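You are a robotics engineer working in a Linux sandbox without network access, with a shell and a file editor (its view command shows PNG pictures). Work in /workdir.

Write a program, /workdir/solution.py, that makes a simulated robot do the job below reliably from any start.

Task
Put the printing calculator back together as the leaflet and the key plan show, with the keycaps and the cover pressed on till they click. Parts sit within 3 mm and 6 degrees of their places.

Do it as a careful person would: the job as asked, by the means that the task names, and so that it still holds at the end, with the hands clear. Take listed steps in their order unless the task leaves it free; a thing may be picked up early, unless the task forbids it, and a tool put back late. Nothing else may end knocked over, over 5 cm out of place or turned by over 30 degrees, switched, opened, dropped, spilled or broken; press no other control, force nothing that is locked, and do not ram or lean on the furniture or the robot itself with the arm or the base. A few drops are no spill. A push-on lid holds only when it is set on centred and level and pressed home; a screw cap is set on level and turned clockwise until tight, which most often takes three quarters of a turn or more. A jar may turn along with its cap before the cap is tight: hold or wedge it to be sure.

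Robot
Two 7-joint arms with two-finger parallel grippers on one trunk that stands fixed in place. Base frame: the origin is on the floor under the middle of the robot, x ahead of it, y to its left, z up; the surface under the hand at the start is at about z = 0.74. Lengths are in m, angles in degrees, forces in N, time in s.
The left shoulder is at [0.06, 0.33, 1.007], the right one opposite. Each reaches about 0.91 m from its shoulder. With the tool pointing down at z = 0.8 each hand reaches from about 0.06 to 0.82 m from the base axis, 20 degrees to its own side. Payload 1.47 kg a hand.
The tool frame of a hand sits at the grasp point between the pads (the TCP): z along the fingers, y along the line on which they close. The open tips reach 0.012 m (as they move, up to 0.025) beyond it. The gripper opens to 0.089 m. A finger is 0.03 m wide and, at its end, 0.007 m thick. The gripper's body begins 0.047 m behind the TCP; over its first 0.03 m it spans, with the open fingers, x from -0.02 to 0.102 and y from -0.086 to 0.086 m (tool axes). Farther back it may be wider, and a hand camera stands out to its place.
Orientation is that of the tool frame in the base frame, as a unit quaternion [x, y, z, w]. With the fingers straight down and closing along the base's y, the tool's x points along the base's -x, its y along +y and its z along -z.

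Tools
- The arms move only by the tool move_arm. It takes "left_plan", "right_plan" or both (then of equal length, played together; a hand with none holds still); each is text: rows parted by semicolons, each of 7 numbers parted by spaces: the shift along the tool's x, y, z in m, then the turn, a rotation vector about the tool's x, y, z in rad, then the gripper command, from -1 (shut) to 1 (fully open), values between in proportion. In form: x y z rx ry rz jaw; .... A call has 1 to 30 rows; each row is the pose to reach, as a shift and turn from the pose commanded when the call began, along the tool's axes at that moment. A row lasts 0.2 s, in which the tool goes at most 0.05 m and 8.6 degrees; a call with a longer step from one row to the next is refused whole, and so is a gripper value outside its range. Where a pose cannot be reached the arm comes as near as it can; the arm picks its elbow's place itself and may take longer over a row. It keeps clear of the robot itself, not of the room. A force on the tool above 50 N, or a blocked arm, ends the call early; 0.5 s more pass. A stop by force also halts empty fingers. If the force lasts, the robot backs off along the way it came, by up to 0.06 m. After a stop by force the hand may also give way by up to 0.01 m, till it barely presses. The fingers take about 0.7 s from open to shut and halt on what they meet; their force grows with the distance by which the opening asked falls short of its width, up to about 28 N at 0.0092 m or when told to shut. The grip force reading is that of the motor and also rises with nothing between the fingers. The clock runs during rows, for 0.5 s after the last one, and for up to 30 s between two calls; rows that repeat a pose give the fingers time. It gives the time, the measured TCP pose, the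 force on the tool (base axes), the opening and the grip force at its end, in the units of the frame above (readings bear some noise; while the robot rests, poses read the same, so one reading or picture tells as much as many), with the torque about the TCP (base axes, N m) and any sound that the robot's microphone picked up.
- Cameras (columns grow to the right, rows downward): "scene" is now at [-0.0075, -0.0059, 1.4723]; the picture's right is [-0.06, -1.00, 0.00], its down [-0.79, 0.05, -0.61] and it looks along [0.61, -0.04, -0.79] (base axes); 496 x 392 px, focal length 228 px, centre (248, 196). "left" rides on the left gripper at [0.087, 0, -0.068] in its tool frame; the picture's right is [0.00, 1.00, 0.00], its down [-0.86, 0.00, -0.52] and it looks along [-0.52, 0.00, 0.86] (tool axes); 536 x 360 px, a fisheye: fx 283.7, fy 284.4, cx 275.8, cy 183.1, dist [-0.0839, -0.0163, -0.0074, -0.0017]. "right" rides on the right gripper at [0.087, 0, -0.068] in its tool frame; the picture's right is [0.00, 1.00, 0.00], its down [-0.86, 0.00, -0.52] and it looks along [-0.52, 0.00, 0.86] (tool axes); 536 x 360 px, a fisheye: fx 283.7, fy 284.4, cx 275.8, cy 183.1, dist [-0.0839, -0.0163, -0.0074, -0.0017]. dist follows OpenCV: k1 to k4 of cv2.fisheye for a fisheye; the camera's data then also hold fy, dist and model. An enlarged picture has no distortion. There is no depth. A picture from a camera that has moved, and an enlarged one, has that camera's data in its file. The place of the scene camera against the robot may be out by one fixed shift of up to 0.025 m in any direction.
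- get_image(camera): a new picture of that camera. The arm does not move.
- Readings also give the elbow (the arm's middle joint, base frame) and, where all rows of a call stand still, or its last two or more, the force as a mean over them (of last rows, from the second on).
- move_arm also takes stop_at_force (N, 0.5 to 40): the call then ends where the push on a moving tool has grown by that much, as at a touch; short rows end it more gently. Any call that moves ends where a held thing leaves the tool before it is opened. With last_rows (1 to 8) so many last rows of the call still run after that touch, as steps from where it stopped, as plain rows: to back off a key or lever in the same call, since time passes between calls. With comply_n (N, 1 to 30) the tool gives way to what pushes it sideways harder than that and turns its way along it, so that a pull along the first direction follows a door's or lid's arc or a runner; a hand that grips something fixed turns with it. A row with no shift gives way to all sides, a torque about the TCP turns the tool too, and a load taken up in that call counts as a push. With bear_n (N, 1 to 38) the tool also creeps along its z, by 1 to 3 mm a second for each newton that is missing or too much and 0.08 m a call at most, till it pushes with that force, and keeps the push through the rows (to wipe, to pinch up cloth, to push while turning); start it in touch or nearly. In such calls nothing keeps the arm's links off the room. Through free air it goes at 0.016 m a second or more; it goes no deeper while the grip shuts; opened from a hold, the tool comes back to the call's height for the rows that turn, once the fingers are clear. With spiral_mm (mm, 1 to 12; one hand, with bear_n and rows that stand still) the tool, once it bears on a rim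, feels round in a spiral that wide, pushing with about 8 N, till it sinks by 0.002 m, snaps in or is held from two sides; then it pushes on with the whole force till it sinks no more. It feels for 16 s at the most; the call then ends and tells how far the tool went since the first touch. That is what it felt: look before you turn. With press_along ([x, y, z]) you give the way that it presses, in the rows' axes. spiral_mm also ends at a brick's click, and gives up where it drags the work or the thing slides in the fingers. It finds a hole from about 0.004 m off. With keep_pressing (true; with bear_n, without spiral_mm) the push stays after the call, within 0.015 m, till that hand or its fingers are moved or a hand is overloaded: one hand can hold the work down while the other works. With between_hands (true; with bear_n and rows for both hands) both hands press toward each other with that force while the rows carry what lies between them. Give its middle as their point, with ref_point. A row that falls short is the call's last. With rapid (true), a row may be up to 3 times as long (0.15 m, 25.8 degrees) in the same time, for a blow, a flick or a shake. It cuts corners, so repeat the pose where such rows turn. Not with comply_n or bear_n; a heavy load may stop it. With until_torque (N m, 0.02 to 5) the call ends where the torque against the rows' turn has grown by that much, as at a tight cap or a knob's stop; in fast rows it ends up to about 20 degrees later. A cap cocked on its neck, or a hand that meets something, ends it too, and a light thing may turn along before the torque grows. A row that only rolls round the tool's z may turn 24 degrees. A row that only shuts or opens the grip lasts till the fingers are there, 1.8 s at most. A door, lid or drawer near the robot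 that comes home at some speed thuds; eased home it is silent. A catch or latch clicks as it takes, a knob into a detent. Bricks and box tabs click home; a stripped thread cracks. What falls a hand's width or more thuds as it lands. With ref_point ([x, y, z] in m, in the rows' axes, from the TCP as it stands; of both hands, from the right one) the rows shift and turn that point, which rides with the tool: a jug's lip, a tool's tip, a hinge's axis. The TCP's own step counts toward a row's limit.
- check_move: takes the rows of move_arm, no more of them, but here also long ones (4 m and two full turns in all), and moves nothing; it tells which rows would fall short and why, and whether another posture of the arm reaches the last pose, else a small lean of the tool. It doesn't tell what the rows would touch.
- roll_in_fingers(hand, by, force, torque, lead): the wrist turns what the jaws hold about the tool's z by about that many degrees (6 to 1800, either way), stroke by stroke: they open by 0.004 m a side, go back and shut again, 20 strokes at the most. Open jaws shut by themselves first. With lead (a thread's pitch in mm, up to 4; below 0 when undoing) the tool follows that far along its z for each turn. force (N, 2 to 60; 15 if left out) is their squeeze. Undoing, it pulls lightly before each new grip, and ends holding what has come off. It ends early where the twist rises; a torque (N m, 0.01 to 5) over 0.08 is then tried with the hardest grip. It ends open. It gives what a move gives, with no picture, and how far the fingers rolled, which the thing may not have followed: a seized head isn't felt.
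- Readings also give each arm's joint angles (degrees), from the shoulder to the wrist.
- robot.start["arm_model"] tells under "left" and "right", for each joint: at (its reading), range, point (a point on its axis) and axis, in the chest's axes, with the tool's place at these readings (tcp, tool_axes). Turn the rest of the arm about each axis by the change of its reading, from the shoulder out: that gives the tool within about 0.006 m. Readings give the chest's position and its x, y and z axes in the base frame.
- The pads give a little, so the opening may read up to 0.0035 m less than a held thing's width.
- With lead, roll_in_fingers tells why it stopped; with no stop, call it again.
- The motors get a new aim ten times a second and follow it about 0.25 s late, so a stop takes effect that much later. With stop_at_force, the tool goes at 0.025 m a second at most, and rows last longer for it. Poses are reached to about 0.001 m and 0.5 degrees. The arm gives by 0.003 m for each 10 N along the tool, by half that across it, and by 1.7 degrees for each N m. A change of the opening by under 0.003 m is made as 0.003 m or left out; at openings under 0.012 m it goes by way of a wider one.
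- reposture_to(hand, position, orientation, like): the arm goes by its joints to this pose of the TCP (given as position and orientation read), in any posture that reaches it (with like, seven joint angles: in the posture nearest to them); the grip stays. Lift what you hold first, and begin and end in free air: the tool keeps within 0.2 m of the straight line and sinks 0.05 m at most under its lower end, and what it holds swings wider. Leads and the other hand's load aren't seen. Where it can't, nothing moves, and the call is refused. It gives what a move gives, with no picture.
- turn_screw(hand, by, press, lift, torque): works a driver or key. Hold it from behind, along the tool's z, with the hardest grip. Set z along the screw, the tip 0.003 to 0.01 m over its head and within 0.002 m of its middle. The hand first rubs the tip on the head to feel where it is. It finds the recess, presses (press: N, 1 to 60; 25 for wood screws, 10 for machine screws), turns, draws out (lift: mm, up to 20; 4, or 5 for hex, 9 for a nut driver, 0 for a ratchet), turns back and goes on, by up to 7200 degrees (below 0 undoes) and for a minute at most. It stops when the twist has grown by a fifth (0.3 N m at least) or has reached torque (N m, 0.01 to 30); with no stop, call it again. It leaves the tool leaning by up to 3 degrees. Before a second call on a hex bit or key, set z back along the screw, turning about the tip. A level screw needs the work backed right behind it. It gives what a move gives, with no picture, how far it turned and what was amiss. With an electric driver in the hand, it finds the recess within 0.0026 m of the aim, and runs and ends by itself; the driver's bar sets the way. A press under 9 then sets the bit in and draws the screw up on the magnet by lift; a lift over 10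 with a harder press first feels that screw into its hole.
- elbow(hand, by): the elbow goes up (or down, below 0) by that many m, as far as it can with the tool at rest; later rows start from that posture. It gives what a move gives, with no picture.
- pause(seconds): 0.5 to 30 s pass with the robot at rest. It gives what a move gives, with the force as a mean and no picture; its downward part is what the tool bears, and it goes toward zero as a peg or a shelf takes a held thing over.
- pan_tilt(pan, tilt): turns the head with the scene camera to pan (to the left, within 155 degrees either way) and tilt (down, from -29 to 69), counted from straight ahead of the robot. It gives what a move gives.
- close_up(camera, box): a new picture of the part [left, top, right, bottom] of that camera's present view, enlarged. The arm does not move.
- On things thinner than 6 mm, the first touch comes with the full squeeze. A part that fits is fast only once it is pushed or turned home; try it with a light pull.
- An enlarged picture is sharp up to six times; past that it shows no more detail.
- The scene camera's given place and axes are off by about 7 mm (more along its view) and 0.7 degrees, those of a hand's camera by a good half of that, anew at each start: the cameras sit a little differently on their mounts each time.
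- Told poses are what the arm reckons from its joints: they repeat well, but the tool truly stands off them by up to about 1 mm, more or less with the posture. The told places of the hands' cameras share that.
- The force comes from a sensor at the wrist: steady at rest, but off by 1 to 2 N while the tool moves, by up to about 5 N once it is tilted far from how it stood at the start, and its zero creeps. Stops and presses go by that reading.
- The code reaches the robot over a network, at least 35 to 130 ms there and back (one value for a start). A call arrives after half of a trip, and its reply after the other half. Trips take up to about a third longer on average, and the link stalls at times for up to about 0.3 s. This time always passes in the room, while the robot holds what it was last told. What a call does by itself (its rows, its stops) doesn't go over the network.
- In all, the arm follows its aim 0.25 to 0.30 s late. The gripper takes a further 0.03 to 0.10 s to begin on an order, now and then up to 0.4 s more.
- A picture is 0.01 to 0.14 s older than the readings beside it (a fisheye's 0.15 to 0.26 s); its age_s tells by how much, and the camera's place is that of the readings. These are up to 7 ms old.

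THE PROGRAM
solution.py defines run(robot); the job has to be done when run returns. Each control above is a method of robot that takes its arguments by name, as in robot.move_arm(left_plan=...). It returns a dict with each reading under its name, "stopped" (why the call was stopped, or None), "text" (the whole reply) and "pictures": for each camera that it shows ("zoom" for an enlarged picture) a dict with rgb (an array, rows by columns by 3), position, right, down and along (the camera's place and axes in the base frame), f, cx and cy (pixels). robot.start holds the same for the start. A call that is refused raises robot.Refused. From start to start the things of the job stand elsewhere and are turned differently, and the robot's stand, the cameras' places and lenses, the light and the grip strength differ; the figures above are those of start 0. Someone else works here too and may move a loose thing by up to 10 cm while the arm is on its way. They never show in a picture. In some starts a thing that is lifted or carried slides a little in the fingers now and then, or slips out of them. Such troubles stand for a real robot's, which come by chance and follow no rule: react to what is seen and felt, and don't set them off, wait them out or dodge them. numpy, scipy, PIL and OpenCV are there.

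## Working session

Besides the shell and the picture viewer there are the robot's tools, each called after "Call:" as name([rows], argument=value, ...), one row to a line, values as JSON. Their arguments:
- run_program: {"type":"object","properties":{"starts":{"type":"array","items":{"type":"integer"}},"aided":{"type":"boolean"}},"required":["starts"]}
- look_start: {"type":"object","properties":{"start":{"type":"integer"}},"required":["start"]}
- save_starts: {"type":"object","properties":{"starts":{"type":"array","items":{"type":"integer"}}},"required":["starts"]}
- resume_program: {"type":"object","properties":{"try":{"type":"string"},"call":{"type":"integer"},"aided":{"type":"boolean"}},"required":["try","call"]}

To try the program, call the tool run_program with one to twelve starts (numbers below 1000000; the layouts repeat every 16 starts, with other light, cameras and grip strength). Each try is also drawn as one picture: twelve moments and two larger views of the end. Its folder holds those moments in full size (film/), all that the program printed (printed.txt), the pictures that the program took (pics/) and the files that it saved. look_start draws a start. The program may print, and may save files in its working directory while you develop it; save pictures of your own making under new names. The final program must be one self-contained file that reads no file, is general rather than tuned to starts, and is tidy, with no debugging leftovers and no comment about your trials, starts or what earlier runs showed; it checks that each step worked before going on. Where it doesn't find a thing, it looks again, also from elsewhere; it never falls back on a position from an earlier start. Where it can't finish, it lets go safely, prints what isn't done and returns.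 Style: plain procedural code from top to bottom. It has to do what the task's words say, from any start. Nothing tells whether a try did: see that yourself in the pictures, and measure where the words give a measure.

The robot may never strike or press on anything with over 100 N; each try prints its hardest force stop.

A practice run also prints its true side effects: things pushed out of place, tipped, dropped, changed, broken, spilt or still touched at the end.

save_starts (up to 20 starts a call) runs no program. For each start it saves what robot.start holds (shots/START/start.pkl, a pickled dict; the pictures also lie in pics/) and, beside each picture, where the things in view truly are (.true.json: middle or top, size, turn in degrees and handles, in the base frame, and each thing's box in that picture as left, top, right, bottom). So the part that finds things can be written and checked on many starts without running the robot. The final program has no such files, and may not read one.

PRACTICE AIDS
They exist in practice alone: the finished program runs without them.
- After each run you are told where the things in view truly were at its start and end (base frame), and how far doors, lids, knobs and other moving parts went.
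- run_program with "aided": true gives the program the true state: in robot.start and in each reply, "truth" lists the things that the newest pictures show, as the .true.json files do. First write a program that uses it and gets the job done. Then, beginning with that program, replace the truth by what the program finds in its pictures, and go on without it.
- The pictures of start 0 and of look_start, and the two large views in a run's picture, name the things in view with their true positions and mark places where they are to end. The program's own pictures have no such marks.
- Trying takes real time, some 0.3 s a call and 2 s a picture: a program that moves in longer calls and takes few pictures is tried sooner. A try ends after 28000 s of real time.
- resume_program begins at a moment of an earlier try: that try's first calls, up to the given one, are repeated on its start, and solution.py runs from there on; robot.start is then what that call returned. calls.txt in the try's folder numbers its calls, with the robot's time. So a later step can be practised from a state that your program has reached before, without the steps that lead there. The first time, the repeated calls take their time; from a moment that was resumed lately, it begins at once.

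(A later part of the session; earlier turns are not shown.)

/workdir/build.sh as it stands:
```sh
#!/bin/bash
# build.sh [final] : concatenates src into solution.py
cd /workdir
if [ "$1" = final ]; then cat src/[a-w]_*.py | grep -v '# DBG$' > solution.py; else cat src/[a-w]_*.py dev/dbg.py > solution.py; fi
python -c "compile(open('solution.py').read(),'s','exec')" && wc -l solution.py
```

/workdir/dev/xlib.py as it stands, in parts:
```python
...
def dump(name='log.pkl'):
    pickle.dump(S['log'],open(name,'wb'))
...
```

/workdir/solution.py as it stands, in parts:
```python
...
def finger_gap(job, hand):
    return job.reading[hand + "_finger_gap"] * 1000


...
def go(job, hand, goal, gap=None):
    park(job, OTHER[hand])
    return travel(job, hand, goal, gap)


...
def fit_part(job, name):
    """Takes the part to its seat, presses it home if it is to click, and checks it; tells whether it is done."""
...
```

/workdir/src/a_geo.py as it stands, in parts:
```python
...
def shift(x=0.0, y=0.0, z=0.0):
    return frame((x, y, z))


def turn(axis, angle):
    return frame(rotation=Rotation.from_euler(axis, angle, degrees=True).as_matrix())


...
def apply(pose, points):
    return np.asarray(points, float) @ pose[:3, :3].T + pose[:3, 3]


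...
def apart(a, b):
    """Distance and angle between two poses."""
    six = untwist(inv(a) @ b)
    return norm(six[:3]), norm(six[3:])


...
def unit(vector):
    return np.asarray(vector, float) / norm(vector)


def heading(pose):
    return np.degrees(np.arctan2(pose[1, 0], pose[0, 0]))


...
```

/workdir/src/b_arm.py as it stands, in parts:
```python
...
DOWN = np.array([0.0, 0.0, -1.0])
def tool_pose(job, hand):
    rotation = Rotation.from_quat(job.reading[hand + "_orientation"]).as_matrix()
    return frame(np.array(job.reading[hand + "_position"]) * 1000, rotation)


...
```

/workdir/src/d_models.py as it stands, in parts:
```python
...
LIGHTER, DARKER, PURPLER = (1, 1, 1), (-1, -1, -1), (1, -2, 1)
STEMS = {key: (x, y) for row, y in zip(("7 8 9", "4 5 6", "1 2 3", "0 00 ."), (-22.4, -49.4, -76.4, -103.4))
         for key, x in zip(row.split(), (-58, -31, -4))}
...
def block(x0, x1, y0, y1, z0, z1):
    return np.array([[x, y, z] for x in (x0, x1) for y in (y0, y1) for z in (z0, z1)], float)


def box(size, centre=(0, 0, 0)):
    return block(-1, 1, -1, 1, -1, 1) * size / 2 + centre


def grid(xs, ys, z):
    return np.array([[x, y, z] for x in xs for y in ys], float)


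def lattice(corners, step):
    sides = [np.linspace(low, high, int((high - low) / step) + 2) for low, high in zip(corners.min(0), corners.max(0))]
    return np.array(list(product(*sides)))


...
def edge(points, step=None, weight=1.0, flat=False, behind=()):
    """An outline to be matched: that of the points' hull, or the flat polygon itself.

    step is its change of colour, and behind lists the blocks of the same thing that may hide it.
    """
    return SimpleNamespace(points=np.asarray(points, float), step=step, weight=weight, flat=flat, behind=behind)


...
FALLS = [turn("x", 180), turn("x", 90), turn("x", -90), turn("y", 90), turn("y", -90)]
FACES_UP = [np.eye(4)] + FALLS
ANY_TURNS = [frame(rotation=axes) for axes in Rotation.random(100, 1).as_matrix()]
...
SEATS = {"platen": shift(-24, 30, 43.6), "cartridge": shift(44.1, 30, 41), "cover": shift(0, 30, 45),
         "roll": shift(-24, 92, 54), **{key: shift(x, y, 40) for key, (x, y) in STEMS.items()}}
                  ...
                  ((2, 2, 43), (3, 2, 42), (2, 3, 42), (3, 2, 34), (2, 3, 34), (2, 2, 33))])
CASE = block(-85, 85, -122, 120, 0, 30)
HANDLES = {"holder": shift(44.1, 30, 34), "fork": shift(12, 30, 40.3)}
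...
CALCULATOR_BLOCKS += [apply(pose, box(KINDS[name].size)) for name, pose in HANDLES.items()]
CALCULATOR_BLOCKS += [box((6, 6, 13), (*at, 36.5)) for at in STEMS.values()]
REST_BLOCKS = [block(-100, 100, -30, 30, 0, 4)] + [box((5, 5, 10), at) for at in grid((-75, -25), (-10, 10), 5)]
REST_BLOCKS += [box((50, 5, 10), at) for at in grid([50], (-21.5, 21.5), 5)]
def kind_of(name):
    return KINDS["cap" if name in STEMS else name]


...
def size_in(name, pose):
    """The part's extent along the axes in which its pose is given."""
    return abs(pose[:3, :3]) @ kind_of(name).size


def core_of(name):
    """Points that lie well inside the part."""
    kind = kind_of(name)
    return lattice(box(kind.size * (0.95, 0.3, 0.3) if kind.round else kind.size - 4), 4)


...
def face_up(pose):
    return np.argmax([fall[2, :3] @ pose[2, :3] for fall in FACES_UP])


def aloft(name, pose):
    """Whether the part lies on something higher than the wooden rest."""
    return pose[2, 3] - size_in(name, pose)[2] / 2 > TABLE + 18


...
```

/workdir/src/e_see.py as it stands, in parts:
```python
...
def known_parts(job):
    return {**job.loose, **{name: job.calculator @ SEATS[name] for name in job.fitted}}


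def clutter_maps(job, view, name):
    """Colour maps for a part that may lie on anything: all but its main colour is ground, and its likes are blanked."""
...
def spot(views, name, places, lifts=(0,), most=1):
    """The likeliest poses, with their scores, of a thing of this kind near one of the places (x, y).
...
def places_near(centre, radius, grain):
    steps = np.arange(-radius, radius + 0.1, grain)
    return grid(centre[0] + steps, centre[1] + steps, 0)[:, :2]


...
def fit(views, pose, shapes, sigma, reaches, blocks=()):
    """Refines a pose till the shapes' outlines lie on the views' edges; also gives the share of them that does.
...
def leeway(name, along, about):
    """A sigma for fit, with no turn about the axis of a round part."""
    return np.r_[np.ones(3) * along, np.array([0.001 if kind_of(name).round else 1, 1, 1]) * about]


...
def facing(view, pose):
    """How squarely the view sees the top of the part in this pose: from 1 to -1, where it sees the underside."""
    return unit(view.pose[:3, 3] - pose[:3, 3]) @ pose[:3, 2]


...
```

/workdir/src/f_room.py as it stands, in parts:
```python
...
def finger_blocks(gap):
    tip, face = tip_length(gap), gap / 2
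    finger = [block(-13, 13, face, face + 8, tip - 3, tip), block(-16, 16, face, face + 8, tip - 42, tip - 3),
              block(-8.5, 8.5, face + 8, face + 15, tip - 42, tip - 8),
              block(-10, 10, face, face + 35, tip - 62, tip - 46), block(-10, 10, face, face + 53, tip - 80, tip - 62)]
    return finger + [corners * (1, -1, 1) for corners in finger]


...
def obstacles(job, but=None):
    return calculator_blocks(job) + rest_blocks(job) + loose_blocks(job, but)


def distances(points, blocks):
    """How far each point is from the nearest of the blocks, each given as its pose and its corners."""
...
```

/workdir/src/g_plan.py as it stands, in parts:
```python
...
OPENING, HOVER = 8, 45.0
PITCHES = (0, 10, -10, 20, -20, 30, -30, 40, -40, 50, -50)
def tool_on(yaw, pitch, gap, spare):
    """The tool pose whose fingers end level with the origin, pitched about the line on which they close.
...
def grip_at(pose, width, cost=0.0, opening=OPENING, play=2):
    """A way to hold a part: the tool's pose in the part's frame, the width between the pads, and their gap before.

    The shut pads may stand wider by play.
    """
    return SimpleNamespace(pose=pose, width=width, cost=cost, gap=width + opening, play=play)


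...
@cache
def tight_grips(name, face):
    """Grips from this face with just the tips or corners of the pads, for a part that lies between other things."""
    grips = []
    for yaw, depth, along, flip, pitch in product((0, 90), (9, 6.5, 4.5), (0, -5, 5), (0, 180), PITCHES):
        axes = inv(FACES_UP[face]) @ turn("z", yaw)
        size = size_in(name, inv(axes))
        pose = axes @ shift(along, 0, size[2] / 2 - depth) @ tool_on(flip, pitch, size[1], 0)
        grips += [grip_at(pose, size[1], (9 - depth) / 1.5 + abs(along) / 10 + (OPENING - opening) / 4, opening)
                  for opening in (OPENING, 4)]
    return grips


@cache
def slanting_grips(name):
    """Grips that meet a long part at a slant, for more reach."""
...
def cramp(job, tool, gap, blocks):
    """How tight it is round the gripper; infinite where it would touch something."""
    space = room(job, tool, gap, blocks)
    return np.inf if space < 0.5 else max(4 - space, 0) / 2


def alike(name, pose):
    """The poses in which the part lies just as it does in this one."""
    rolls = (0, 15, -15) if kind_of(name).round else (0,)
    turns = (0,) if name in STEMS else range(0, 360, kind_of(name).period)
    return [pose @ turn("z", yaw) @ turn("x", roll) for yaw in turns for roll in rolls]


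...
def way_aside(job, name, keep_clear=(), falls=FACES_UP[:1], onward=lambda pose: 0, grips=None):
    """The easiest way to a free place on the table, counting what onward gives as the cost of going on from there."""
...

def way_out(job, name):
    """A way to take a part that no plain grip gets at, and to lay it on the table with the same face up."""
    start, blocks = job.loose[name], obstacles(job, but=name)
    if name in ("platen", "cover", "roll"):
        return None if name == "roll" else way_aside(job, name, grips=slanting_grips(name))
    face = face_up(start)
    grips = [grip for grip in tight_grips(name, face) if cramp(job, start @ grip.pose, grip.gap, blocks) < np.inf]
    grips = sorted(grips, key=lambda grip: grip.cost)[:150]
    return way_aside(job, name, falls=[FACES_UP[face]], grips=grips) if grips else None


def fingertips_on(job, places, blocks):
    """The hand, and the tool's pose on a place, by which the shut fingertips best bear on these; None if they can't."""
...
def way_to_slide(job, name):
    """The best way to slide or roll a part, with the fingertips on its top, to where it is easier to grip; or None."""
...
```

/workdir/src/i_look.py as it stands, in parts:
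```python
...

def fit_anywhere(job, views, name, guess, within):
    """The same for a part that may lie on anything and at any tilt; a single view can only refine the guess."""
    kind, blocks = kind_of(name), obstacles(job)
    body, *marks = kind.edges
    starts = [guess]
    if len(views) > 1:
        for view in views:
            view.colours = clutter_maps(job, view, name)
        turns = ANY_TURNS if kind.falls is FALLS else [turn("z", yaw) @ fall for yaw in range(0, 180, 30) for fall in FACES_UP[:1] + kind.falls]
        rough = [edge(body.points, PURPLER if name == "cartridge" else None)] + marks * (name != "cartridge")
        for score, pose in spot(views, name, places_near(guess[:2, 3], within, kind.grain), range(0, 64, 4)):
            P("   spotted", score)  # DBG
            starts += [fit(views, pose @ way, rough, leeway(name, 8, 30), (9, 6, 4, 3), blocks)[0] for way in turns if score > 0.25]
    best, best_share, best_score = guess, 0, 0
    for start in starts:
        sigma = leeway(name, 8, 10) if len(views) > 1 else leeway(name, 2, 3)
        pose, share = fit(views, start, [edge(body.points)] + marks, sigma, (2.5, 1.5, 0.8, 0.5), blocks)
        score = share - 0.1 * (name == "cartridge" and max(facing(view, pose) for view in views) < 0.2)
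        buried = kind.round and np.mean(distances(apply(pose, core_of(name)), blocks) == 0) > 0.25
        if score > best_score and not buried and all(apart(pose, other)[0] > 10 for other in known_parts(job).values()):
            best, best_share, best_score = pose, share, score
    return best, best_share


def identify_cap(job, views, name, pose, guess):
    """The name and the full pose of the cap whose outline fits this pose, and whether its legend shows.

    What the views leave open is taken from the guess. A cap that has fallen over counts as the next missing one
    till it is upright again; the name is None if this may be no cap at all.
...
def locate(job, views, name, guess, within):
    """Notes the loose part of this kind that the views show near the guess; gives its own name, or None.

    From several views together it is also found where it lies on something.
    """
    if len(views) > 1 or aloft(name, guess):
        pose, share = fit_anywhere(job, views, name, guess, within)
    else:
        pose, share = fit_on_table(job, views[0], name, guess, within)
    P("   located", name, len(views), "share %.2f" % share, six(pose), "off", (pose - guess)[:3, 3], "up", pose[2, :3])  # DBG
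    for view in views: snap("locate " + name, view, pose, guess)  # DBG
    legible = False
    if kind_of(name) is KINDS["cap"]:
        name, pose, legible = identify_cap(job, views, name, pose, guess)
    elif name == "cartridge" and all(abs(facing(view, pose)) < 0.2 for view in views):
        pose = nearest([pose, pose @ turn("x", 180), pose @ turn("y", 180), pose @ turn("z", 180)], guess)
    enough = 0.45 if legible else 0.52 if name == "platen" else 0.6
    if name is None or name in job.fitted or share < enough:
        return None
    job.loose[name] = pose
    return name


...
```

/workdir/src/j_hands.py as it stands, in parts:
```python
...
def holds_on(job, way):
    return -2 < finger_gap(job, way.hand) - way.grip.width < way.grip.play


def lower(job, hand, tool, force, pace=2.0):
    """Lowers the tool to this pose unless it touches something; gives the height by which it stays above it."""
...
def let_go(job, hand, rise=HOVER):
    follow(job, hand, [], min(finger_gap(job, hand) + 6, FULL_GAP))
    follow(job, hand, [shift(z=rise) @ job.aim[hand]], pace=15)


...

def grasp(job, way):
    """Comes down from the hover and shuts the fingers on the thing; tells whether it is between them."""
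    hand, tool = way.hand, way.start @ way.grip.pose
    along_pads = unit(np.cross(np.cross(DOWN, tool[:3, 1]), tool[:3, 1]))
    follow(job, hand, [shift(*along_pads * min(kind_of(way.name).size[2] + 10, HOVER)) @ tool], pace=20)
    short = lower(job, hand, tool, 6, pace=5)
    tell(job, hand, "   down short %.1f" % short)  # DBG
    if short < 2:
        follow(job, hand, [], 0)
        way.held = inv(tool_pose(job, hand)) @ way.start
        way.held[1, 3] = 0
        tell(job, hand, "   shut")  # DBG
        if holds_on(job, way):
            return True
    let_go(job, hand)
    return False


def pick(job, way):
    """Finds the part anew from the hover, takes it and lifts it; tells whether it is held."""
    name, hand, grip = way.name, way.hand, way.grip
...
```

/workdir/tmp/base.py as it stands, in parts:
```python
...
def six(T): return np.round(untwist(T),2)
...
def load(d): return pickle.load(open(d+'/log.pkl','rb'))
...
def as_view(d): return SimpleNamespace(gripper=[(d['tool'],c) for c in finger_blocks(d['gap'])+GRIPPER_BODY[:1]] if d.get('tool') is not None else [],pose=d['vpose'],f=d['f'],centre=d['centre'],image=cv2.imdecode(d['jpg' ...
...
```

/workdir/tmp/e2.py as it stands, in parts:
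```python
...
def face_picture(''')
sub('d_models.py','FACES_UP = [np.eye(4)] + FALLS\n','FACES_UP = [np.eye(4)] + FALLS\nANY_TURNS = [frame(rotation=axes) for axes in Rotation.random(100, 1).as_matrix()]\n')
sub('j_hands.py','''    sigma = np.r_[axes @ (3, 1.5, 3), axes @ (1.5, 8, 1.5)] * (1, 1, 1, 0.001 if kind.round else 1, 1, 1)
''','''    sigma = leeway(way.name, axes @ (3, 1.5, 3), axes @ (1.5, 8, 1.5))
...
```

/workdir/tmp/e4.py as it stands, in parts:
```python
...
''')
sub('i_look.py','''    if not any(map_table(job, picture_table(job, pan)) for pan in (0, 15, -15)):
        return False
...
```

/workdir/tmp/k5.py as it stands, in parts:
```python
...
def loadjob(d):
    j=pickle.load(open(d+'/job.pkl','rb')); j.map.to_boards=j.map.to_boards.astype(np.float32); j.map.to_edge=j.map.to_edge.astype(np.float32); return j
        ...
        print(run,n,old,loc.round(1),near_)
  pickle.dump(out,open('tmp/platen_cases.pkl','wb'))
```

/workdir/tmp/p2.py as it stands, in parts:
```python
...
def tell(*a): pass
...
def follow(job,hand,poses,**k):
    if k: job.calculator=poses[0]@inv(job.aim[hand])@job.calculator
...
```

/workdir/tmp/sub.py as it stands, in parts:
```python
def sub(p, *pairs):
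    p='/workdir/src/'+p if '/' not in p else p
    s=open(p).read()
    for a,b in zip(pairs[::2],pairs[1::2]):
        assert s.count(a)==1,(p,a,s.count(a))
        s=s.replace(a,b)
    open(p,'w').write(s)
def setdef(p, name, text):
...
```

```bash
cd /workdir && cat > tmp/k6.py <<'E'
__name__='x'
exec(open('/workdir/tmp/k5.py').read())
cs=pickle.load(open('tmp/platen_cases.pkl','rb'))[int(sys.argv[1])::2]
J={}
def show(C,p,s): 
    q=inv(C)@p; return '%.2f (%5.1f %5.1f %4.1f %5.1f)'%(s,*q[:3,3],(heading(q)+90)%180-90)
for run,n,cur,old,ds,C,g,near_ in cs:
    j=J.setdefault(run,loadjob('runs/'+run)); j.calculator=C[-1]; j.fitted=[]; j.loose={}
    vs=[as_view(d) for d in ds]
    if run<'027':
        for v,c in zip(vs,C): v.pose=C[-1]@inv(c)@v.pose
    t=time.time()
    a=fit_anywhere(j,vs,'platen',g,20); t1=time.time()-t
    kind=kind_of('platen'); body,*marks=kind.edges; blocks=obstacles(j)
    res=[]; t=time.time()
    sp=spot(vs,'platen',places_near(g[:2,3],20,2),(30,))
    for score,pose in sp:
        for x,y,yaw in product((0,),(0,-4,4,-8,8),(0,-7,7)):
            p,s=fit(vs,pose@shift(x,y)@turn('z',yaw),[edge(body.points)]+marks,leeway('platen',(8,8,0.7),(1,0.5,10)),(4,2.5,1.5,0.8,0.5),blocks)
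            res.append((s,p,(x,y,yaw)))
    if res:
        s,p,o=max(res,key=lambda r:r[0])
        print(run[:3],run[9:],n,show(C[-1],*a),'| spot',show(C[-1],sp[0][1],sp[0][0]),'| first %.2f'%res[0][0],show(C[-1],p,s),sum(r[0]>s-0.04 for r in res),'%.0f/%.0fs'%(t1,time.time()-t),flush=True)
    else: print(run[:3],run[9:],n,show(C[-1],*a),'no spot')
E
(timeout 550 python tmp/k6.py 0 > tmp/o0.txt 2>&1 &); timeout 550 python tmp/k6.py 1 > tmp/o1.txt 2>&1; sleep 15; cat tmp/o0.txt tmp/o1.txt | sort -k1,2 -k3n
```

```text
025 78 25 0.78 (-22.7  53.9 38.5   7.6) | spot 0.54 (-23.5  52.5 38.0   6.6) | first 0.76 0.76 (-22.7  53.9 38.4   7.6) 4 7/2s
025 78 34 0.76 (-22.6  53.9 38.5   7.6) | spot 0.53 (-24.7  53.7 37.9   6.6) | first 0.75 0.76 (-24.9  53.6 38.3   7.6) 4 6/2s
025 78 43 0.71 (-25.1  53.6 38.4   7.5) | spot 0.56 (-24.7  53.5 37.9   6.6) | first 0.74 0.75 (-25.1  53.7 38.2   7.3) 3 6/2s
025 78 52 0.74 (-25.2  53.5 38.5   7.6) | spot 0.54 (-23.6  52.7 37.9   6.6) | first 0.77 0.77 (-22.7  53.8 38.4   7.6) 4 6/2s
026 10 25 0.00 (-25.7 110.6 42.3   3.1) | spot 0.41 (-35.8 114.5 37.3   7.7) | first 0.30 0.48 (-34.2 110.2 36.7  -0.1) 2 6/2s
026 10 33 0.56 (-22.7  56.3 41.0  -3.5) | spot 0.48 (-21.7  54.8 37.7  -1.6) | first 0.72 0.72 (-22.8  54.8 38.2  -0.3) 1 6/2s
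026 10 41 0.26 (-53.6 -69.6 42.8 -56.7) | spot 0.37 (-53.5 -72.2 37.8 -52.5) | first 0.22 0.27 (-58.4 -78.6 37.8 -51.9) 3 5/2s
026 10 49 0.20 (-49.9 -26.6 41.9  45.5) | spot 0.43 (-47.4 -38.8 37.5  72.4) | first 0.20 0.25 (-43.5 -39.8 37.6  66.6) 9 6/2s
026 10 82 0.52 (-22.9  56.0 40.2  -3.2) | spot 0.46 (-21.9  56.0 37.6  -1.6) | first 0.55 0.74 (-22.7  54.8 38.2  -0.2) 1 6/2s
026 10 107 0.55 (-22.7  56.6 41.2  -4.2) | spot 0.48 (-21.8  54.7 37.7  -1.6) | first 0.78 0.78 (-22.7  54.8 38.2  -0.2) 2 6/2s
026 10 148 0.54 (-22.9  56.0 40.5  -3.0) | spot 0.47 (-21.7  54.7 37.8  -1.6) | first 0.77 0.77 (-22.7  54.8 38.4  -0.2) 2 6/2s
026 10 164 0.74 (-23.5  48.5 38.3  -0.3) | spot 0.51 (-22.4  49.2 37.7  -1.6) | first 0.74 0.75 (-23.5  48.5 38.2  -0.3) 3 6/2s
026 13 25 0.70 (-23.5  53.9 38.5  -0.9) | spot 0.56 (-23.8  54.5 37.8  -0.7) | first 0.67 0.67 (-23.5  53.9 38.3  -0.9) 1 6/2s
026 13 33 0.69 (-20.1  51.6 38.1  -0.7) | spot 0.49 (-18.8  51.7 37.8  -0.7) | first 0.70 0.72 (-17.6  51.5 38.0  -0.8) 2 6/2s
026 13 41 0.76 (-15.1  49.2 38.0  -0.7) | spot 0.47 (-18.4  50.4 37.7  -0.8) | first 0.72 0.72 (-17.4  49.2 38.0  -0.7) 2 7/2s
026 14 25 0.56 (-24.8  57.0 39.0  -1.9) | spot 0.43 (-45.1  57.1 37.3  48.2) | first 0.33 0.36 (-47.3  60.2 37.2  49.6) 11 6/2s
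026 14 33 0.42 ( 54.6  19.9 43.2  90.0) | spot 0.41 ( 57.5  18.8 37.4  89.9) | first 0.46 0.46 ( 56.5  18.0 37.8 -88.8) 2 6/2s
026 14 41 0.39 (-13.9 -40.6 40.8  11.5) | spot 0.46 (-14.0 -39.8 37.9 -76.7) | first 0.28 0.32 (-17.1 -39.8 38.1 -76.6) 6 7/2s
026 14 49 0.35 ( 41.1 -55.1 45.8  16.9) | spot 0.35 ( 30.4 -65.7 37.6  20.5) | first 0.30 0.35 ( 31.6 -75.3 37.6  20.3) 9 6/2s
026 14 58 0.63 (-24.7  56.6 38.0  -0.8) | spot 0.47 (-24.5  56.6 37.4  -2.7) | first 0.64 0.65 (-24.6  56.6 37.9  -0.8) 3 6/2s
026 14 76 0.53 (-24.0  57.1 39.0   1.4) | spot 0.44 (-45.7  57.7 37.3  48.1) | first 0.37 0.38 (-47.6  60.9 37.2  56.2) 9 6/2s
026 14 109 0.62 (-26.4  56.7 38.2   0.4) | spot 0.49 (-25.9  56.3 37.4   1.9) | first 0.62 0.62 (-26.4  56.7 38.1   0.4) 3 5/2s
026 14 127 0.68 (-25.2  56.4 38.4  -0.2) | spot 0.44 (-44.2  58.0 37.3  43.5) | first 0.31 0.38 (-44.0  57.8 37.2  49.3) 9 6/2s
026 14 217 0.63 (-27.8  56.4 38.3  -0.2) | spot 0.45 (-26.3  55.8 37.2   1.9) | first 0.61 0.64 (-27.8  56.4 38.0  -0.2) 2 6/2s
026 15 26 0.27 (-51.5 -72.6 43.1 -54.1) | spot 0.42 (-40.6 -93.4 38.5 -13.2) | first 0.24 0.29 (-40.2 -97.6 38.6 -18.9) 6 6/2s
026 15 34 0.00 (-24.0 110.3 43.4   0.0) | spot 0.37 (-15.8 111.7 38.4   0.0) | first 0.43 0.46 (-18.0 110.6 38.6   0.0) 3 5/2s
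026 15 42 0.28 (-54.1 -27.0 33.1  24.2) | spot 0.48 (-42.4 -39.0 38.7 -73.4) | first 0.25 0.28 (-42.8 -39.9 38.8 -80.4) 11 6/2s
026 15 50 0.67 (-25.1  55.5 38.8  -0.4) | spot 0.51 (-22.9  56.2 38.2   0.2) | first 0.70 0.71 (-25.1  55.5 38.7  -0.5) 2 6/2s
026 15 58 0.75 (-24.7  51.7 38.8  -1.2) | spot 0.49 (-24.2  51.1 38.4   0.2) | first 0.76 0.76 (-24.7  51.7 38.7  -1.1) 3 6/2s
026 15 68 0.73 (-24.7  51.7 38.6  -1.1) | spot 0.49 (-23.7  51.3 38.1   0.2) | first 0.77 0.78 (-24.7  51.7 38.5  -1.1) 2 6/2s
026 15 78 0.79 (-24.7  51.7 38.6  -1.2) | spot 0.51 (-24.0  51.4 38.2   0.2) | first 0.78 0.78 (-24.7  51.7 38.5  -1.1) 2 6/2s
027 10 25 0.00 (-25.7 110.7 42.6   3.1) | spot 0.40 (-33.7 110.6 37.6  12.4) | first 0.35 0.49 (-31.8 110.1 37.2  -0.1) 1 7/2s
027 10 33 0.52 (-24.2  56.4 42.1  -4.7) | spot 0.48 (-23.7  54.9 37.7  -1.6) | first 0.67 0.67 (-24.3  54.2 38.3  -0.2) 2 7/2s
027 10 41 0.22 (-53.2 -69.8 41.8 -56.3) | spot 0.38 (-53.3 -72.2 37.7 -52.4) | first 0.22 0.24 (-54.7 -75.7 37.6 -46.8) 11 6/2s
027 10 49 0.25 (-52.0 -26.9 34.6 -69.4) | spot 0.42 (-49.0 -38.7 37.7  77.1) | first 0.22 0.25 (-44.1 -39.4 37.9  69.7) 7 6/2s
027 10 90 0.54 (-22.7  57.0 42.5  -0.4) | spot 0.50 (-21.8  54.5 37.8  -1.6) | first 0.73 0.73 (-21.8  54.2 38.2  -0.0) 2 6/2s
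027 10 98 0.70 (-24.3  43.8 38.4  -0.2) | spot 0.51 (-23.9  45.0 37.8  -1.6) | first 0.70 0.70 (-24.3  43.8 38.2  -0.2) 2 7/2s
027 13 25 0.70 (-22.6  57.3 43.1   0.0) | spot 0.52 (-26.4  54.7 37.9  -0.8) | first 0.69 0.69 (-25.7  54.0 38.4  -0.3) 1 6/2s
027 13 35 0.75 (-24.7  49.8 38.2   1.7) | spot 0.44 (-38.0  58.4 37.9  50.1) | first 0.38 0.46 (-43.9  62.8 37.8  58.4) 5 6/2s
027 13 45 0.72 (-21.9  51.8 38.2   0.5) | spot 0.49 (-23.7  51.6 37.8  -0.7) | first 0.72 0.73 (-24.3  51.7 38.1   0.5) 2 7/2s
027 13 53 0.79 (-24.3  43.4 38.1   0.4) | spot 0.54 (-24.2  43.8 38.0  -0.7) | first 0.80 0.80 (-24.2  43.4 38.1   0.5) 2 7/2s
027 14 33 0.71 (-26.9  56.2 38.3  -0.7) | spot 0.43 (-45.3  61.0 37.4  43.5) | first 0.34 0.40 (-39.2  56.5 37.5  34.8) 6 7/2s
027 14 41 0.52 (-23.9  57.4 39.4   0.4) | spot 0.45 (-46.2  57.9 37.6  48.1) | first 0.37 0.38 (-48.2  61.6 37.6  56.8) 5 7/2s
027 14 51 0.46 (-45.7  54.7 34.7 -17.5) | spot 0.45 (-49.7  54.0 37.4  52.8) | first 0.34 0.39 (-50.3  53.0 37.5  63.1) 4 7/2s
027 14 59 0.42 ( 54.7  19.6 43.2 -89.7) | spot 0.41 ( 57.3  19.3 37.4  89.9) | first 0.43 0.43 ( 56.4  18.1 37.7 -88.9) 6 7/2s
027 14 67 0.33 (-13.9 -40.7 40.1  11.4) | spot 0.46 (-14.1 -40.0 37.9 -76.7) | first 0.27 0.34 ( -6.0 -38.7 38.0 -79.0) 5 7/2s
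027 14 75 0.00 ( 45.7 -56.1 42.6  71.4) | spot 0.35 ( 30.3 -65.2 37.6  20.5) | first 0.32 0.34 ( 28.9 -62.2 37.7  28.7) 10 7/2s
027 14 108 0.46 (-23.5  54.0 42.7   5.1) | spot 0.44 (-43.9  58.8 37.6  43.5) | first 0.33 0.34 (-40.4  56.5 37.7  43.2) 12 8/2s
027 14 141 0.43 (-24.0  58.4 42.1   6.4) | spot 0.44 (-50.1  54.5 37.6  52.8) | first 0.32 0.35 (-53.2  57.2 37.5  44.7) 11 7/2s
027 14 166 0.48 (-23.7  57.8 41.9   7.3) | spot 0.45 (-45.6  59.0 37.6  48.1) | first 0.32 0.37 (-40.6  57.6 37.5  39.1) 5 6/2s
027 15 26 0.31 (-52.9 -73.0 45.1 -53.6) | spot 0.43 (-40.4 -93.6 38.8 -13.2) | first 0.24 0.30 (-41.9 -101.9 38.9 -11.5) 4 6/2s
027 15 34 0.00 (-24.2 110.1 43.3   0.0) | spot 0.36 (-16.1 111.4 38.3   0.0) | first 0.42 0.48 (-18.4 112.7 37.8   0.1) 3 6/2s
027 15 42 0.32 (-53.6 -26.5 33.0  22.8) | spot 0.48 (-41.9 -39.3 38.5 -73.3) | first 0.24 0.28 (-45.5 -40.3 38.4 -66.3) 9 7/2s
027 15 50 0.67 (-27.2  57.5 38.4  -0.9) | spot 0.49 (-27.0  58.3 38.3   0.3) | first 0.66 0.67 (-27.2  57.5 38.4  -1.0) 3 7/2s
027 15 58 0.76 (-27.2  53.3 38.6  -8.1) | spot 0.48 (-26.4  54.6 38.0  -8.6) | first 0.76 0.76 (-27.2  53.3 38.3  -8.2) 2 6/2s
027 15 66 0.71 (-27.7  50.0 38.5  -8.9) | spot 0.55 (-26.1  50.3 38.1  -8.6) | first 0.73 0.74 (-27.6  49.9 38.2  -8.8) 3 6/2s
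027 15 76 0.73 (-27.6  49.9 38.6  -8.9) | spot 0.54 (-25.7  49.8 38.2  -8.6) | first 0.74 0.74 (-25.1  49.6 38.4  -9.4) 4 6/2s
```

```bash
cd /workdir && cat tmp/sub.py; cat src/a_geo.py | sed -n 1,75p
```

```text
def sub(p, *pairs):
    p='/workdir/src/'+p if '/' not in p else p
    s=open(p).read()
    for a,b in zip(pairs[::2],pairs[1::2]):
        assert s.count(a)==1,(p,a,s.count(a))
        s=s.replace(a,b)
    open(p,'w').write(s)
def setdef(p, name, text):
    import re
    p='/workdir/src/'+p
    s=open(p).read()
    m=re.search(r'^(@cache\n)?def %s\(.*?(?=\n\n\n|\n*\Z)'%name,s,re.S|re.M)
    assert m,(p,name)
    s=s[:m.start()]+text.strip('\n')+s[m.end():]
    open(p,'w').write(s)
"""Reassembles the printing calculator: platen, cartridge, cover, roll, then the keycaps row by row.

Lengths are in millimetres and angles in degrees; poses are 4 x 4 matrices in the base frame.
"""
from functools import cache
from itertools import product
from types import SimpleNamespace

import cv2
import numpy as np
from numpy.linalg import inv, norm
from scipy.optimize import least_squares
from scipy.spatial.transform import Rotation

TABLE = 740.0
HANDS = ("left", "right")
SIDE = {"left": 1, "right": -1}
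OTHER = {"left": "right", "right": "left"}


# ---------------------------------------------------------------- poses

def frame(position=(0, 0, 0), rotation=np.eye(3)):
    pose = np.eye(4)
    pose[:3, :3], pose[:3, 3] = rotation, position
    return pose


def shift(x=0.0, y=0.0, z=0.0):
    return frame((x, y, z))


def turn(axis, angle):
    return frame(rotation=Rotation.from_euler(axis, angle, degrees=True).as_matrix())


def twist(six):
    return frame(six[:3], Rotation.from_rotvec(np.radians(six[3:])).as_matrix())


def untwist(pose):
    return np.r_[pose[:3, 3], np.degrees(Rotation.from_matrix(pose[:3, :3]).as_rotvec())]


def apply(pose, points):
    return np.asarray(points, float) @ pose[:3, :3].T + pose[:3, 3]


def blend(a, b, part):
    return a @ twist(untwist(inv(a) @ b) * part)


def apart(a, b):
    """Distance and angle between two poses."""
    six = untwist(inv(a) @ b)
    return norm(six[:3]), norm(six[3:])


def nearest(poses, to):
    """The one of the poses that is turned least against the given one."""
    return min(poses, key=lambda pose: apart(pose, to)[1])


def unit(vector):
    return np.asarray(vector, float) / norm(vector)


def heading(pose):
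    return np.degrees(np.arctan2(pose[1, 0], pose[0, 0]))


def on_table(x, y, yaw=0.0):
    return shift(x, y, TABLE) @ turn("z", yaw)
```

```bash
cd /workdir && python - <<'E'
exec(open('tmp/sub.py').read())
setdef('i_look.py','fit_anywhere','''
def fit_anywhere(job, views, name, guess, within):
    """The same for a part that may lie on anything and at any tilt; a single view can only refine the guess."""
    kind, blocks = kind_of(name), obstacles(job)
    body, *marks = kind.edges
    starts, on_deck = [guess], apply(job.calculator, CASE)[:, 2].max() + kind.size[2] / 2
    if len(views) > 1:
        for view in views:
            view.colours = clutter_maps(job, view, name)
        places = places_near(guess[:2, 3], within, kind.grain)
        leads = [pose for score, pose in spot(views, name, places, range(0, 64, 4)) if score > 0.25]
        turns = [turn("z", yaw) @ fall for yaw in range(0, 180, 30) for fall in FACES_UP[:1] + kind.falls]
        rough = [edge(body.points, PURPLER if name == "cartridge" else None)] + marks * (name != "cartridge")
        starts += [fit(views, pose @ way, rough, leeway(name, 8, 30), (9, 6, 4, 3), blocks)[0]
                   for pose, way in product(leads, ANY_TURNS if kind.falls is FALLS else turns)]
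        starts += [shift(z=on_deck - pose[2, 3]) @ pose @ shift(y=y) @ turn("z", yaw)
                   for pose, y, yaw in product(leads + [guess], range(-12, 13, 4), (0, -8, 8)) if kind.round]
    best, best_share, best_score = guess, 0, 0
    for start in starts:
        sigma = leeway(name, 8, 10) if len(views) > 1 else leeway(name, 2, 3)
        pose, share = fit(views, start, [edge(body.points)] + marks, sigma, (2.5, 1.5, 0.8, 0.5), blocks)
        score = share + 0.1 * (kind.round and abs(pose[2, 3] - on_deck) < 1.5)
        score -= 0.1 * (name == "cartridge" and max(facing(view, pose) for view in views) < 0.2)
        buried = kind.round and np.mean(distances(apply(pose, core_of(name)), blocks) == 0) > 0.25
        if score > best_score and not buried and all(apart(pose, other)[0] > 10 for other in known_parts(job).values()):
            best, best_share, best_score = pose, share, score
    return best, best_share
''')
s=open('src/i_look.py').read().replace("apply(job.calculator, CASE)[:, 2].max() + kind.size[2] / 2","TABLE + DECK + kind.size[2] / 2"); open('src/i_look.py','w').write(s)
sub('d_models.py','CASE = block(-85, 85, -122, 120, 0, 30)','DECK = 30\nCASE = block(-85, 85, -122, 120, 0, DECK)')
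E
cat > tmp/k7.py <<'E'
__name__='x'
exec(open('/workdir/tmp/k5.py').read())
cs=pickle.load(open('tmp/platen_cases.pkl','rb'))[int(sys.argv[1])::2]
J={}
def show(C,p,s): 
    q=inv(C)@p; return '%.2f (%5.1f %5.1f %4.1f %5.1f)'%(s,*q[:3,3],(heading(q)+90)%180-90)
for run,n,cur,old,ds,C,g,near_ in cs:
    j=J.setdefault(run,loadjob('runs/'+run)); j.calculator=C[-1]; j.fitted=[]; j.loose={}
    vs=[as_view(d) for d in ds]
    if run<'027':
        for v,c in zip(vs,C): v.pose=C[-1]@inv(c)@v.pose
    t=time.time()
    a=fit_anywhere(j,vs,'platen',g,20); t1=time.time()-t
    print(run[:3],run[9:],n,show(C[-1],*a),'%.0fs'%t1,flush=True)
E
(timeout 550 python tmp/k7.py 0 > tmp/o0.txt 2>&1 &); timeout 550 python tmp/k7.py 1 > tmp/o1.txt 2>&1; sleep 20; cat tmp/o0.txt tmp/o1.txt | sort -k1,2 -k3n | paste - -
```

```text
025 78 25 0.78 (-22.7  53.9 38.5   7.6) 10s	025 78 34 0.76 (-22.6  53.9 38.5   7.6) 10s
025 78 43 0.71 (-25.1  53.6 38.4   7.5) 10s	025 78 52 0.75 (-22.7  53.8 38.5   7.6) 10s
026 10 25 0.38 (-32.3 123.7 38.2  -0.2) 10s	026 10 33 0.73 (-22.8  54.8 38.4  -0.2) 10s
026 10 41 0.33 (-59.0 -95.6 37.6 -39.9) 11s	026 10 49 0.26 (-63.0 -20.7 37.9  41.2) 11s
026 10 82 0.58 (-20.4  54.2 37.4  -1.4) 11s	026 10 107 0.77 (-22.7  54.8 38.4  -0.3) 11s
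026 10 148 0.76 (-22.7  54.8 38.5  -0.2) 11s	026 10 164 0.74 (-23.5  48.5 38.3  -0.3) 11s
026 13 25 0.70 (-23.5  53.9 38.5  -0.9) 10s	026 13 33 0.70 (-20.1  51.6 38.1  -0.7) 10s
026 13 41 0.76 (-15.1  49.2 38.0  -0.7) 11s	026 14 25 0.65 (-24.8  56.6 38.3  -0.9) 10s
026 14 33 0.41 ( 56.2  20.2 38.1  89.7) 10s	026 14 41 0.34 ( 10.8 -41.5 39.2  67.0) 11s
026 14 49 0.35 ( 41.1 -55.1 45.8  16.9) 10s	026 14 58 0.63 (-24.7  56.6 38.0  -0.8) 10s
026 14 76 0.63 (-26.5  56.6 38.3   0.4) 10s	026 14 109 0.62 (-26.4  56.7 38.2   0.4) 10s
026 14 127 0.69 (-27.8  56.4 38.4  -0.2) 10s	026 14 217 0.63 (-27.8  56.4 38.3  -0.2) 11s
026 15 26 0.35 (-60.7 -101.2 38.3 -37.7) 10s	026 15 34 0.43 (-39.2 125.8 39.4   0.5) 10s
026 15 42 0.29 (-49.7 -30.6 39.3  37.4) 10s	026 15 50 0.67 (-25.1  55.5 38.8  -0.4) 10s
026 15 58 0.75 (-24.7  51.7 38.8  -1.2) 10s	026 15 68 0.73 (-24.7  51.7 38.6  -1.1) 10s
026 15 78 0.79 (-24.7  51.7 38.6  -1.2) 10s	027 10 25 0.44 (-33.0 126.1 38.6   0.0) 11s
027 10 33 0.69 (-21.9  54.2 38.4  -0.1) 10s	027 10 41 0.30 (-58.8 -95.7 37.9 -39.5) 10s
027 10 49 0.23 (-52.4 -23.7 37.1  37.6) 10s	027 10 90 0.74 (-21.9  54.2 38.3  -0.0) 10s
027 10 98 0.70 (-24.3  43.8 38.4  -0.2) 10s	027 13 25 0.71 (-23.3  53.9 38.7  -0.1) 10s
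027 13 35 0.75 (-24.7  49.8 38.2   1.7) 10s	027 13 45 0.72 (-21.9  51.8 38.2   0.5) 10s
027 13 53 0.79 (-24.3  43.4 38.1   0.4) 10s	027 14 33 0.71 (-26.9  56.2 38.3  -0.7) 10s
027 14 41 0.72 (-27.1  49.6 38.4  -9.9) 10s	027 14 51 0.38 (-30.5  45.6 37.2  44.1) 10s
027 14 59 0.42 ( 66.8  17.9 36.9 -89.2) 10s	027 14 67 0.35 ( -5.1 -38.4 38.4  83.5) 10s
027 14 75 0.00 ( 45.7 -56.1 42.6  71.4) 10s	027 14 108 0.52 (-25.1  52.3 36.7   1.6) 10s
027 14 141 0.51 (-26.0  60.2 36.2   1.0) 9s	027 14 166 0.77 (-24.5  49.2 38.2  -9.8) 10s
027 15 26 0.36 (-61.3 -101.1 38.3 -53.5) 9s	027 15 34 0.39 (-39.2 124.3 37.1  15.3) 10s
027 15 42 0.29 (-57.6 -21.3 37.7  45.9) 10s	027 15 50 0.68 (-27.2  57.5 38.4  -0.9) 9s
027 15 58 0.76 (-27.2  53.3 38.6  -8.1) 9s	027 15 66 0.71 (-27.7  50.0 38.5  -8.9) 10s
027 15 76 0.73 (-27.7  49.9 38.7  -8.9) 10s	
```

```bash
cd /workdir && grep -h "located platen 1" runs/02[0-7]_*/out.txt runs/016*/out.txt | awk '{print $5}' | sort -n | uniq -c | head -14 | tr '\n' ';'; echo; grep -h -A0 "shut" runs/025_*/out.txt | awk '{for(i=1;i<=NF;i++) if($i=="gap") print $(i+1)}' | sort -n | uniq -c | tr '\n' ';'; cat tmp/k2.py | head -30
```

```text
      1 0.52;      1 0.53;      1 0.56;      1 0.57;      1 0.60;      1 0.61;      2 0.62;      2 0.63;      1 0.64;      3 0.65;      2 0.66;      1 0.67;      2 0.68;      1 0.69;
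      2 0.0;      1 0.0148;      1 0.0149;      1 0.0155;      1 0.0156;      1 0.0159;      5 0.016;      1 0.0161;     36 0.0179;     40 0.018;     32 0.0181;      1 0.026;      6 0.03;      1 0.0301;      1 0.0372;      3 0.0559;      4 0.056;      1 0.0561;      1 0.0562;      1 0.0566;      2 0.0567;      2 0.0568;      3 0.0569;exec(open('/workdir/tmp/base.py').read())
def P(*a): pass
def loadjob(d):
    j=pickle.load(open(d+'/job.pkl','rb')); j.map.to_boards=j.map.to_boards.astype(np.float32); j.map.to_edge=j.map.to_edge.astype(np.float32); return j
cases=[]
for d in glob.glob('runs/0*_start*/stuck.pkl'):
    with open(d,'rb') as f:
        while True:
            try: s=pickle.load(f)
            except EOFError: break
            j=loadjob(os.path.dirname(d)); j.loose=s['loose']; j.fitted=s['fitted']; j.calculator=s['calculator']; j.failed=[]; cases.append((j,s['name']))
j=loadjob('runs/025_start78'); j.loose['platen']=twist(np.array([639.07,-39.22,777.97,-0.33,0.32,93.32])); cases.append((j,'platen'))
for j,n in cases:
    t=time.time(); w=way_to_slide(j,n)
    print(n,six(inv(j.calculator)@j.loose[n]),'out',cost_of(way_out(j,n)),w and (w.hand,j.calculator[:3,:3].T@w.move,six(inv(j.calculator)@w.tool),(inv(j.calculator)@w.tool)[:3,2]),'%.0f s'%(time.time()-t),flush=True)
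```

```bash
cd /workdir && python - <<'E'
exec(open('tmp/sub.py').read())
sub('i_look.py','enough = 0.45 if legible else 0.52 if name == "platen" else 0.6','enough = 0.45 if legible else 0.6 if name != "platen" else 0.57 if aloft(name, pose) else 0.52')
setdef('j_hands.py','grasp','''
def grasp(job, way):
    """Comes down from the hover and shuts the fingers on the thing; tells whether it is between them.

    They first shut only a little short of its width, so that they can't squeeze past a thing that they barely meet.
    """
    hand, tool = way.hand, way.start @ way.grip.pose
    along_pads = unit(np.cross(np.cross(DOWN, tool[:3, 1]), tool[:3, 1]))
    follow(job, hand, [shift(*along_pads * min(kind_of(way.name).size[2] + 10, HOVER)) @ tool], pace=20)
    short = lower(job, hand, tool, 6, pace=5)
    tell(job, hand, "   down short %.1f" % short)  # DBG
    if short < 2 and all(follow(job, hand, [], gap) and holds_on(job, way) for gap in (way.grip.width - 3.5, 0)):
        tell(job, hand, "   shut")  # DBG
        way.held = inv(tool_pose(job, hand)) @ way.start
        way.held[1, 3] = 0
        return True
    tell(job, hand, "   NOT HELD")  # DBG
    let_go(job, hand)
    return False
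''')
E
cat > tmp/k8.py <<'E'
exec(open('/workdir/tmp/base.py').read())
def P(*a): pass
def loadjob(d):
    j=pickle.load(open(d+'/job.pkl','rb')); j.map.to_boards=j.map.to_boards.astype(np.float32); j.map.to_edge=j.map.to_edge.astype(np.float32); return j
j=loadjob('runs/027_start15'); j.loose={}; C=j.calculator
for x,y,yaw in [(-27.7,50,-8.8),(-27.1,49.6,-9.9),(-24,50,0),(-24,48,0),(-24,54,0),(-22.7,53.8,7.6)]:
  out=[]
  for opening,depth,roll in product((4,3),(10.5,9.5),(0,15,20)):
    best=(-9,)
    for along,pitch,sg in product((-24,-20,-16,0,16,20,24),(0,20,-20,40,-40),(1,-1)):
        tool=C@shift(x,y,38.3)@turn('z',yaw)@turn('x',roll*sg)@shift(along,0,8-depth)@tool_on(0,pitch,16,0)
        pts=apply(tool,np.vstack([lattice(c,1.5) for c in finger_blocks(16+opening) if c[:,2].max()>0]))
        r=distances(pts[pts[:,2]<800],obstacles(j)).min()
        best=max(best,(round(r,1),along,pitch,roll*sg))
    out.append('o%d d%.1f:%s'%(opening,depth,str(tuple(float(b) for b in best)).replace('.0','').replace(' ','')))
  print(x,y,yaw,' '.join(out),flush=True)
E
timeout 500 python tmp/k8.py
```

```text
-27.7 50 -8.8 o4 d10.5:(0.6,24,40,0) o4 d10.5:(1.3,24,20,15) o4 d10.5:(0.4,20,40,20) o4 d9.5:(0.7,24,40,0) o4 d9.5:(1.9,24,20,15) o4 d9.5:(1.4,20,40,20) o3 d10.5:(0.7,24,40,0) o3 d10.5:(1.6,20,40,15) o3 d10.5:(0.6,20,40,20) o3 d9.5:(1.2,24,40,0) o3 d9.5:(2.3,24,20,15) o3 d9.5:(1.5,16,40,20)
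-27.1 49.6 -9.9 o4 d10.5:(0.6,24,40,0) o4 d10.5:(1.7,20,40,15) o4 d10.5:(0.4,20,40,20) o4 d9.5:(1.1,24,40,0) o4 d9.5:(2.3,24,20,15) o4 d9.5:(1.4,20,40,20) o3 d10.5:(1.1,20,40,0) o3 d10.5:(1.7,20,40,15) o3 d10.5:(0.6,20,40,20) o3 d9.5:(1.3,20,40,0) o3 d9.5:(2.5,20,40,15) o3 d9.5:(1.5,20,40,20)
-24 50 0 o4 d10.5:(0,24,40,0) o4 d10.5:(0,24,40,15) o4 d10.5:(0.3,0,40,20) o4 d9.5:(0,24,40,0) o4 d9.5:(0,24,40,15) o4 d9.5:(1.2,0,40,20) o3 d10.5:(0,24,40,0) o3 d10.5:(0,24,40,15) o3 d10.5:(0.2,0,40,20) o3 d9.5:(0,24,40,0) o3 d9.5:(0,24,40,15) o3 d9.5:(1.2,0,40,20)
-24 48 0 o4 d10.5:(0,24,40,0) o4 d10.5:(0.1,0,40,15) o4 d10.5:(0.4,0,40,20) o4 d9.5:(0,24,40,0) o4 d9.5:(0.4,0,40,15) o4 d9.5:(1.4,0,40,20) o3 d10.5:(0.5,24,20,0) o3 d10.5:(0.6,0,40,15) o3 d10.5:(0.6,0,40,20) o3 d9.5:(0.5,24,20,0) o3 d9.5:(0.9,0,40,15) o3 d9.5:(1.5,0,40,20)
-24 54 0 o4 d10.5:(0,24,40,0) o4 d10.5:(0,24,40,15) o4 d10.5:(0,24,40,20) o4 d9.5:(0,24,40,0) o4 d9.5:(0,24,40,15) o4 d9.5:(0,24,40,20) o3 d10.5:(0,24,40,0) o3 d10.5:(0,24,40,15) o3 d10.5:(0,24,40,20) o3 d9.5:(0,24,40,0) o3 d9.5:(0,24,40,15) o3 d9.5:(0.1,0,40,20)
-22.7 53.8 7.6 o4 d10.5:(0,24,40,0) o4 d10.5:(0,24,40,15) o4 d10.5:(0,24,40,20) o4 d9.5:(0,24,40,0) o4 d9.5:(0,24,40,15) o4 d9.5:(0.8,-16,-40,20) o3 d10.5:(0,24,40,0) o3 d10.5:(0,24,40,15) o3 d10.5:(0,24,40,20) o3 d9.5:(0,24,40,0) o3 d9.5:(0,24,40,15) o3 d9.5:(0.6,-16,-40,20)
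```

```bash
cd /workdir && python - <<'E'
exec(open('tmp/sub.py').read())
setdef('g_plan.py','tight_grips','''
@cache
def tight_grips(name, face):
    """Grips from this face with just the tips or corners of the pads, for a part that lies between other things."""
    holds = ([0], [10.5], (0, -20, 20, -24, 24)) if name == "platen" else ((0, 90), (9, 6.5, 4.5), (0, -5, 5))
    grips = []
    for yaw, depth, along, flip, pitch in product(*holds, (0, 180), PITCHES):
        axes = inv(FACES_UP[face]) @ turn("z", yaw)
        size = size_in(name, inv(axes))
        pose = axes @ shift(along, 0, size[2] / 2 - depth) @ tool_on(flip, pitch, size[1], 0)
        cost = max(9 - depth, 0) / 1.5 + abs(along) / 10
        grips += [grip_at(pose, size[1], cost + (OPENING - opening) / 4, opening) for opening in (OPENING, 4)]
    return grips
''')
setdef('g_plan.py','way_out','''
def way_out(job, name):
    """A way to take a part that no plain grip gets at, and to lay it on the table with the same face up."""
    start, blocks = job.loose[name], obstacles(job, but=name)
    face = face_up(start)
    grips = (slanting_grips(name) if name in ("platen", "cover") else []) + (
        [] if name in ("cover", "roll") else tight_grips(name, face))
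    grips = [grip for grip in grips
             if any(cramp(job, pose @ grip.pose, grip.gap, blocks) < np.inf for pose in alike(name, start))]
    grips = sorted(grips, key=lambda grip: grip.cost)[:150]
    return way_aside(job, name, falls=[FACES_UP[face]], grips=grips) if grips else None
''')
sub('d_models.py','CALCULATOR_BLOCKS += [box((6, 6, 13), (*at, 36.5)) for at in STEMS.values()]','CALCULATOR_BLOCKS += [box((6, 6, 13), (*at, 36.5)) for at in STEMS.values()]\nCALCULATOR_BLOCKS += [box(6, at) for at in grid((-68.5, 68.5), (8.6, 51.4), 33)]')
E
cat > tmp/k8.py <<'E'
exec(open('/workdir/tmp/base.py').read())
def P(*a): pass
def loadjob(d):
    j=pickle.load(open(d+'/job.pkl','rb')); j.map.to_boards=j.map.to_boards.astype(np.float32); j.map.to_edge=j.map.to_edge.astype(np.float32); return j
for r in ('15','14'):
  j=loadjob('runs/027_start'+r); C=j.calculator
  for x,y,yaw in [(-27.7,50,-8.8),(-24,49,0),(-27,56.5,0),(-22.7,53.8,7.6)]:
    j.loose['platen']=C@shift(x,y,38.3)@turn('z',yaw); t=time.time()
    w=way_out(j,'platen'); t1=time.time()-t; s=way_to_slide(j,'platen')
    print(r,x,y,yaw,w and (round(w.cost,1),w.hand,six(w.grip.pose),w.grip.gap),'%.0f s'%t1,s and (C[:3,:3].T@s.move),'%.0f s'%(time.time()-t),flush=True)
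E
timeout 550 python tmp/k8.py
```

```text
15 -27.7 50 -8.8 (np.float64(8.0), 'right', array([  15.02,    0.  ,   24.46,   -0.  , -170.  ,   -0.  ]), np.float64(20.0)) 4 s None 10 s
15 -24 49 0 None 4 s [-0. -5.  0.] 14 s
15 -27 56.5 0 None 4 s None 9 s
15 -22.7 53.8 7.6 None 4 s [ 0.93 -6.94  0.  ] 12 s
14 -27.7 50 -8.8 (np.float64(8.7), 'left', array([-15.02,  -0.  ,  24.46, 179.32,  -0.  ,  15.69]), np.float64(20.0)) 5 s None 12 s
14 -24 49 0 None 4 s [-0. -5.  0.] 16 s
14 -27 56.5 0 None 4 s None 9 s
14 -22.7 53.8 7.6 None 4 s [ 0.93 -6.94  0.  ] 12 s
```

```bash
cd /workdir && python - <<'E'
exec(open('tmp/sub.py').read())
sub('d_models.py','\nCALCULATOR_BLOCKS += [box(6, at) for at in grid((-68.5, 68.5), (8.6, 51.4), 33)]','')
sub('g_plan.py','''    grips = (slanting_grips(name) if name in ("platen", "cover") else []) + (
        [] if name in ("cover", "roll") else tight_grips(name, face))
    grips = [grip for grip in grips
             if any(''','''    slanting = slanting_grips(name) if name in ("platen", "cover") else []
    tight = [] if name in ("cover", "roll") else tight_grips(name, face)
    grips = [grip for grip in slanting + tight
             if any(''')
E
cat > dev/x24.py <<'E'


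# test: the platen is let fall on purpose into narrow places on the calculator
_put_on = put_on
DROP = {}
def put_on(job, way):
    if not DROP:
        rng = np.random.default_rng(int(job.calculator[0, 3] * 1000))
        DROP[1] = x, y, z = rng.uniform(-30, -18), rng.uniform(51, 57), 62
        seat = inv(job.calculator) @ way.goal; seat[:3, 3] = x, y, z
        tool = job.calculator @ seat @ inv(way.held)
        go(job, way.hand, shift(z=30) @ tool); lower(job, way.hand, shift(z=-20) @ tool, 4, pace=5)
        follow(job, way.hand, [], finger_gap(job, way.hand) + 5); job.robot.pause(seconds=1)
        follow(job, way.hand, [shift(z=40) @ job.aim[way.hand]], pace=15); follow(job, way.hand, [], 0)
        P('DROPPED', way.name, x, y)
        return False
    return _put_on(job, way)
ATTEMPTS = 6
def assemble(job):
    for name in list(SEATS)[:1]:
        if fit_part(job, name): job.fitted.append(name)
        else:
            P('GAVE UP', name, name in job.loose and (six(inv(job.calculator) @ job.loose[name]), job.loose[name][2, :3]))
            if name in job.loose:
                with open('stuck.pkl', 'ab') as f: _pk.dump(dict(name=name, loose=dict(job.loose), fitted=list(job.fitted), calculator=job.calculator), f)
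E
./build.sh && cat dev/x24.py >> solution.py && python -m pyflakes solution.py 2>/dev/null | head; python -c "import ast;ast.parse(open('solution.py').read())"
```

```text
1914 solution.py
```

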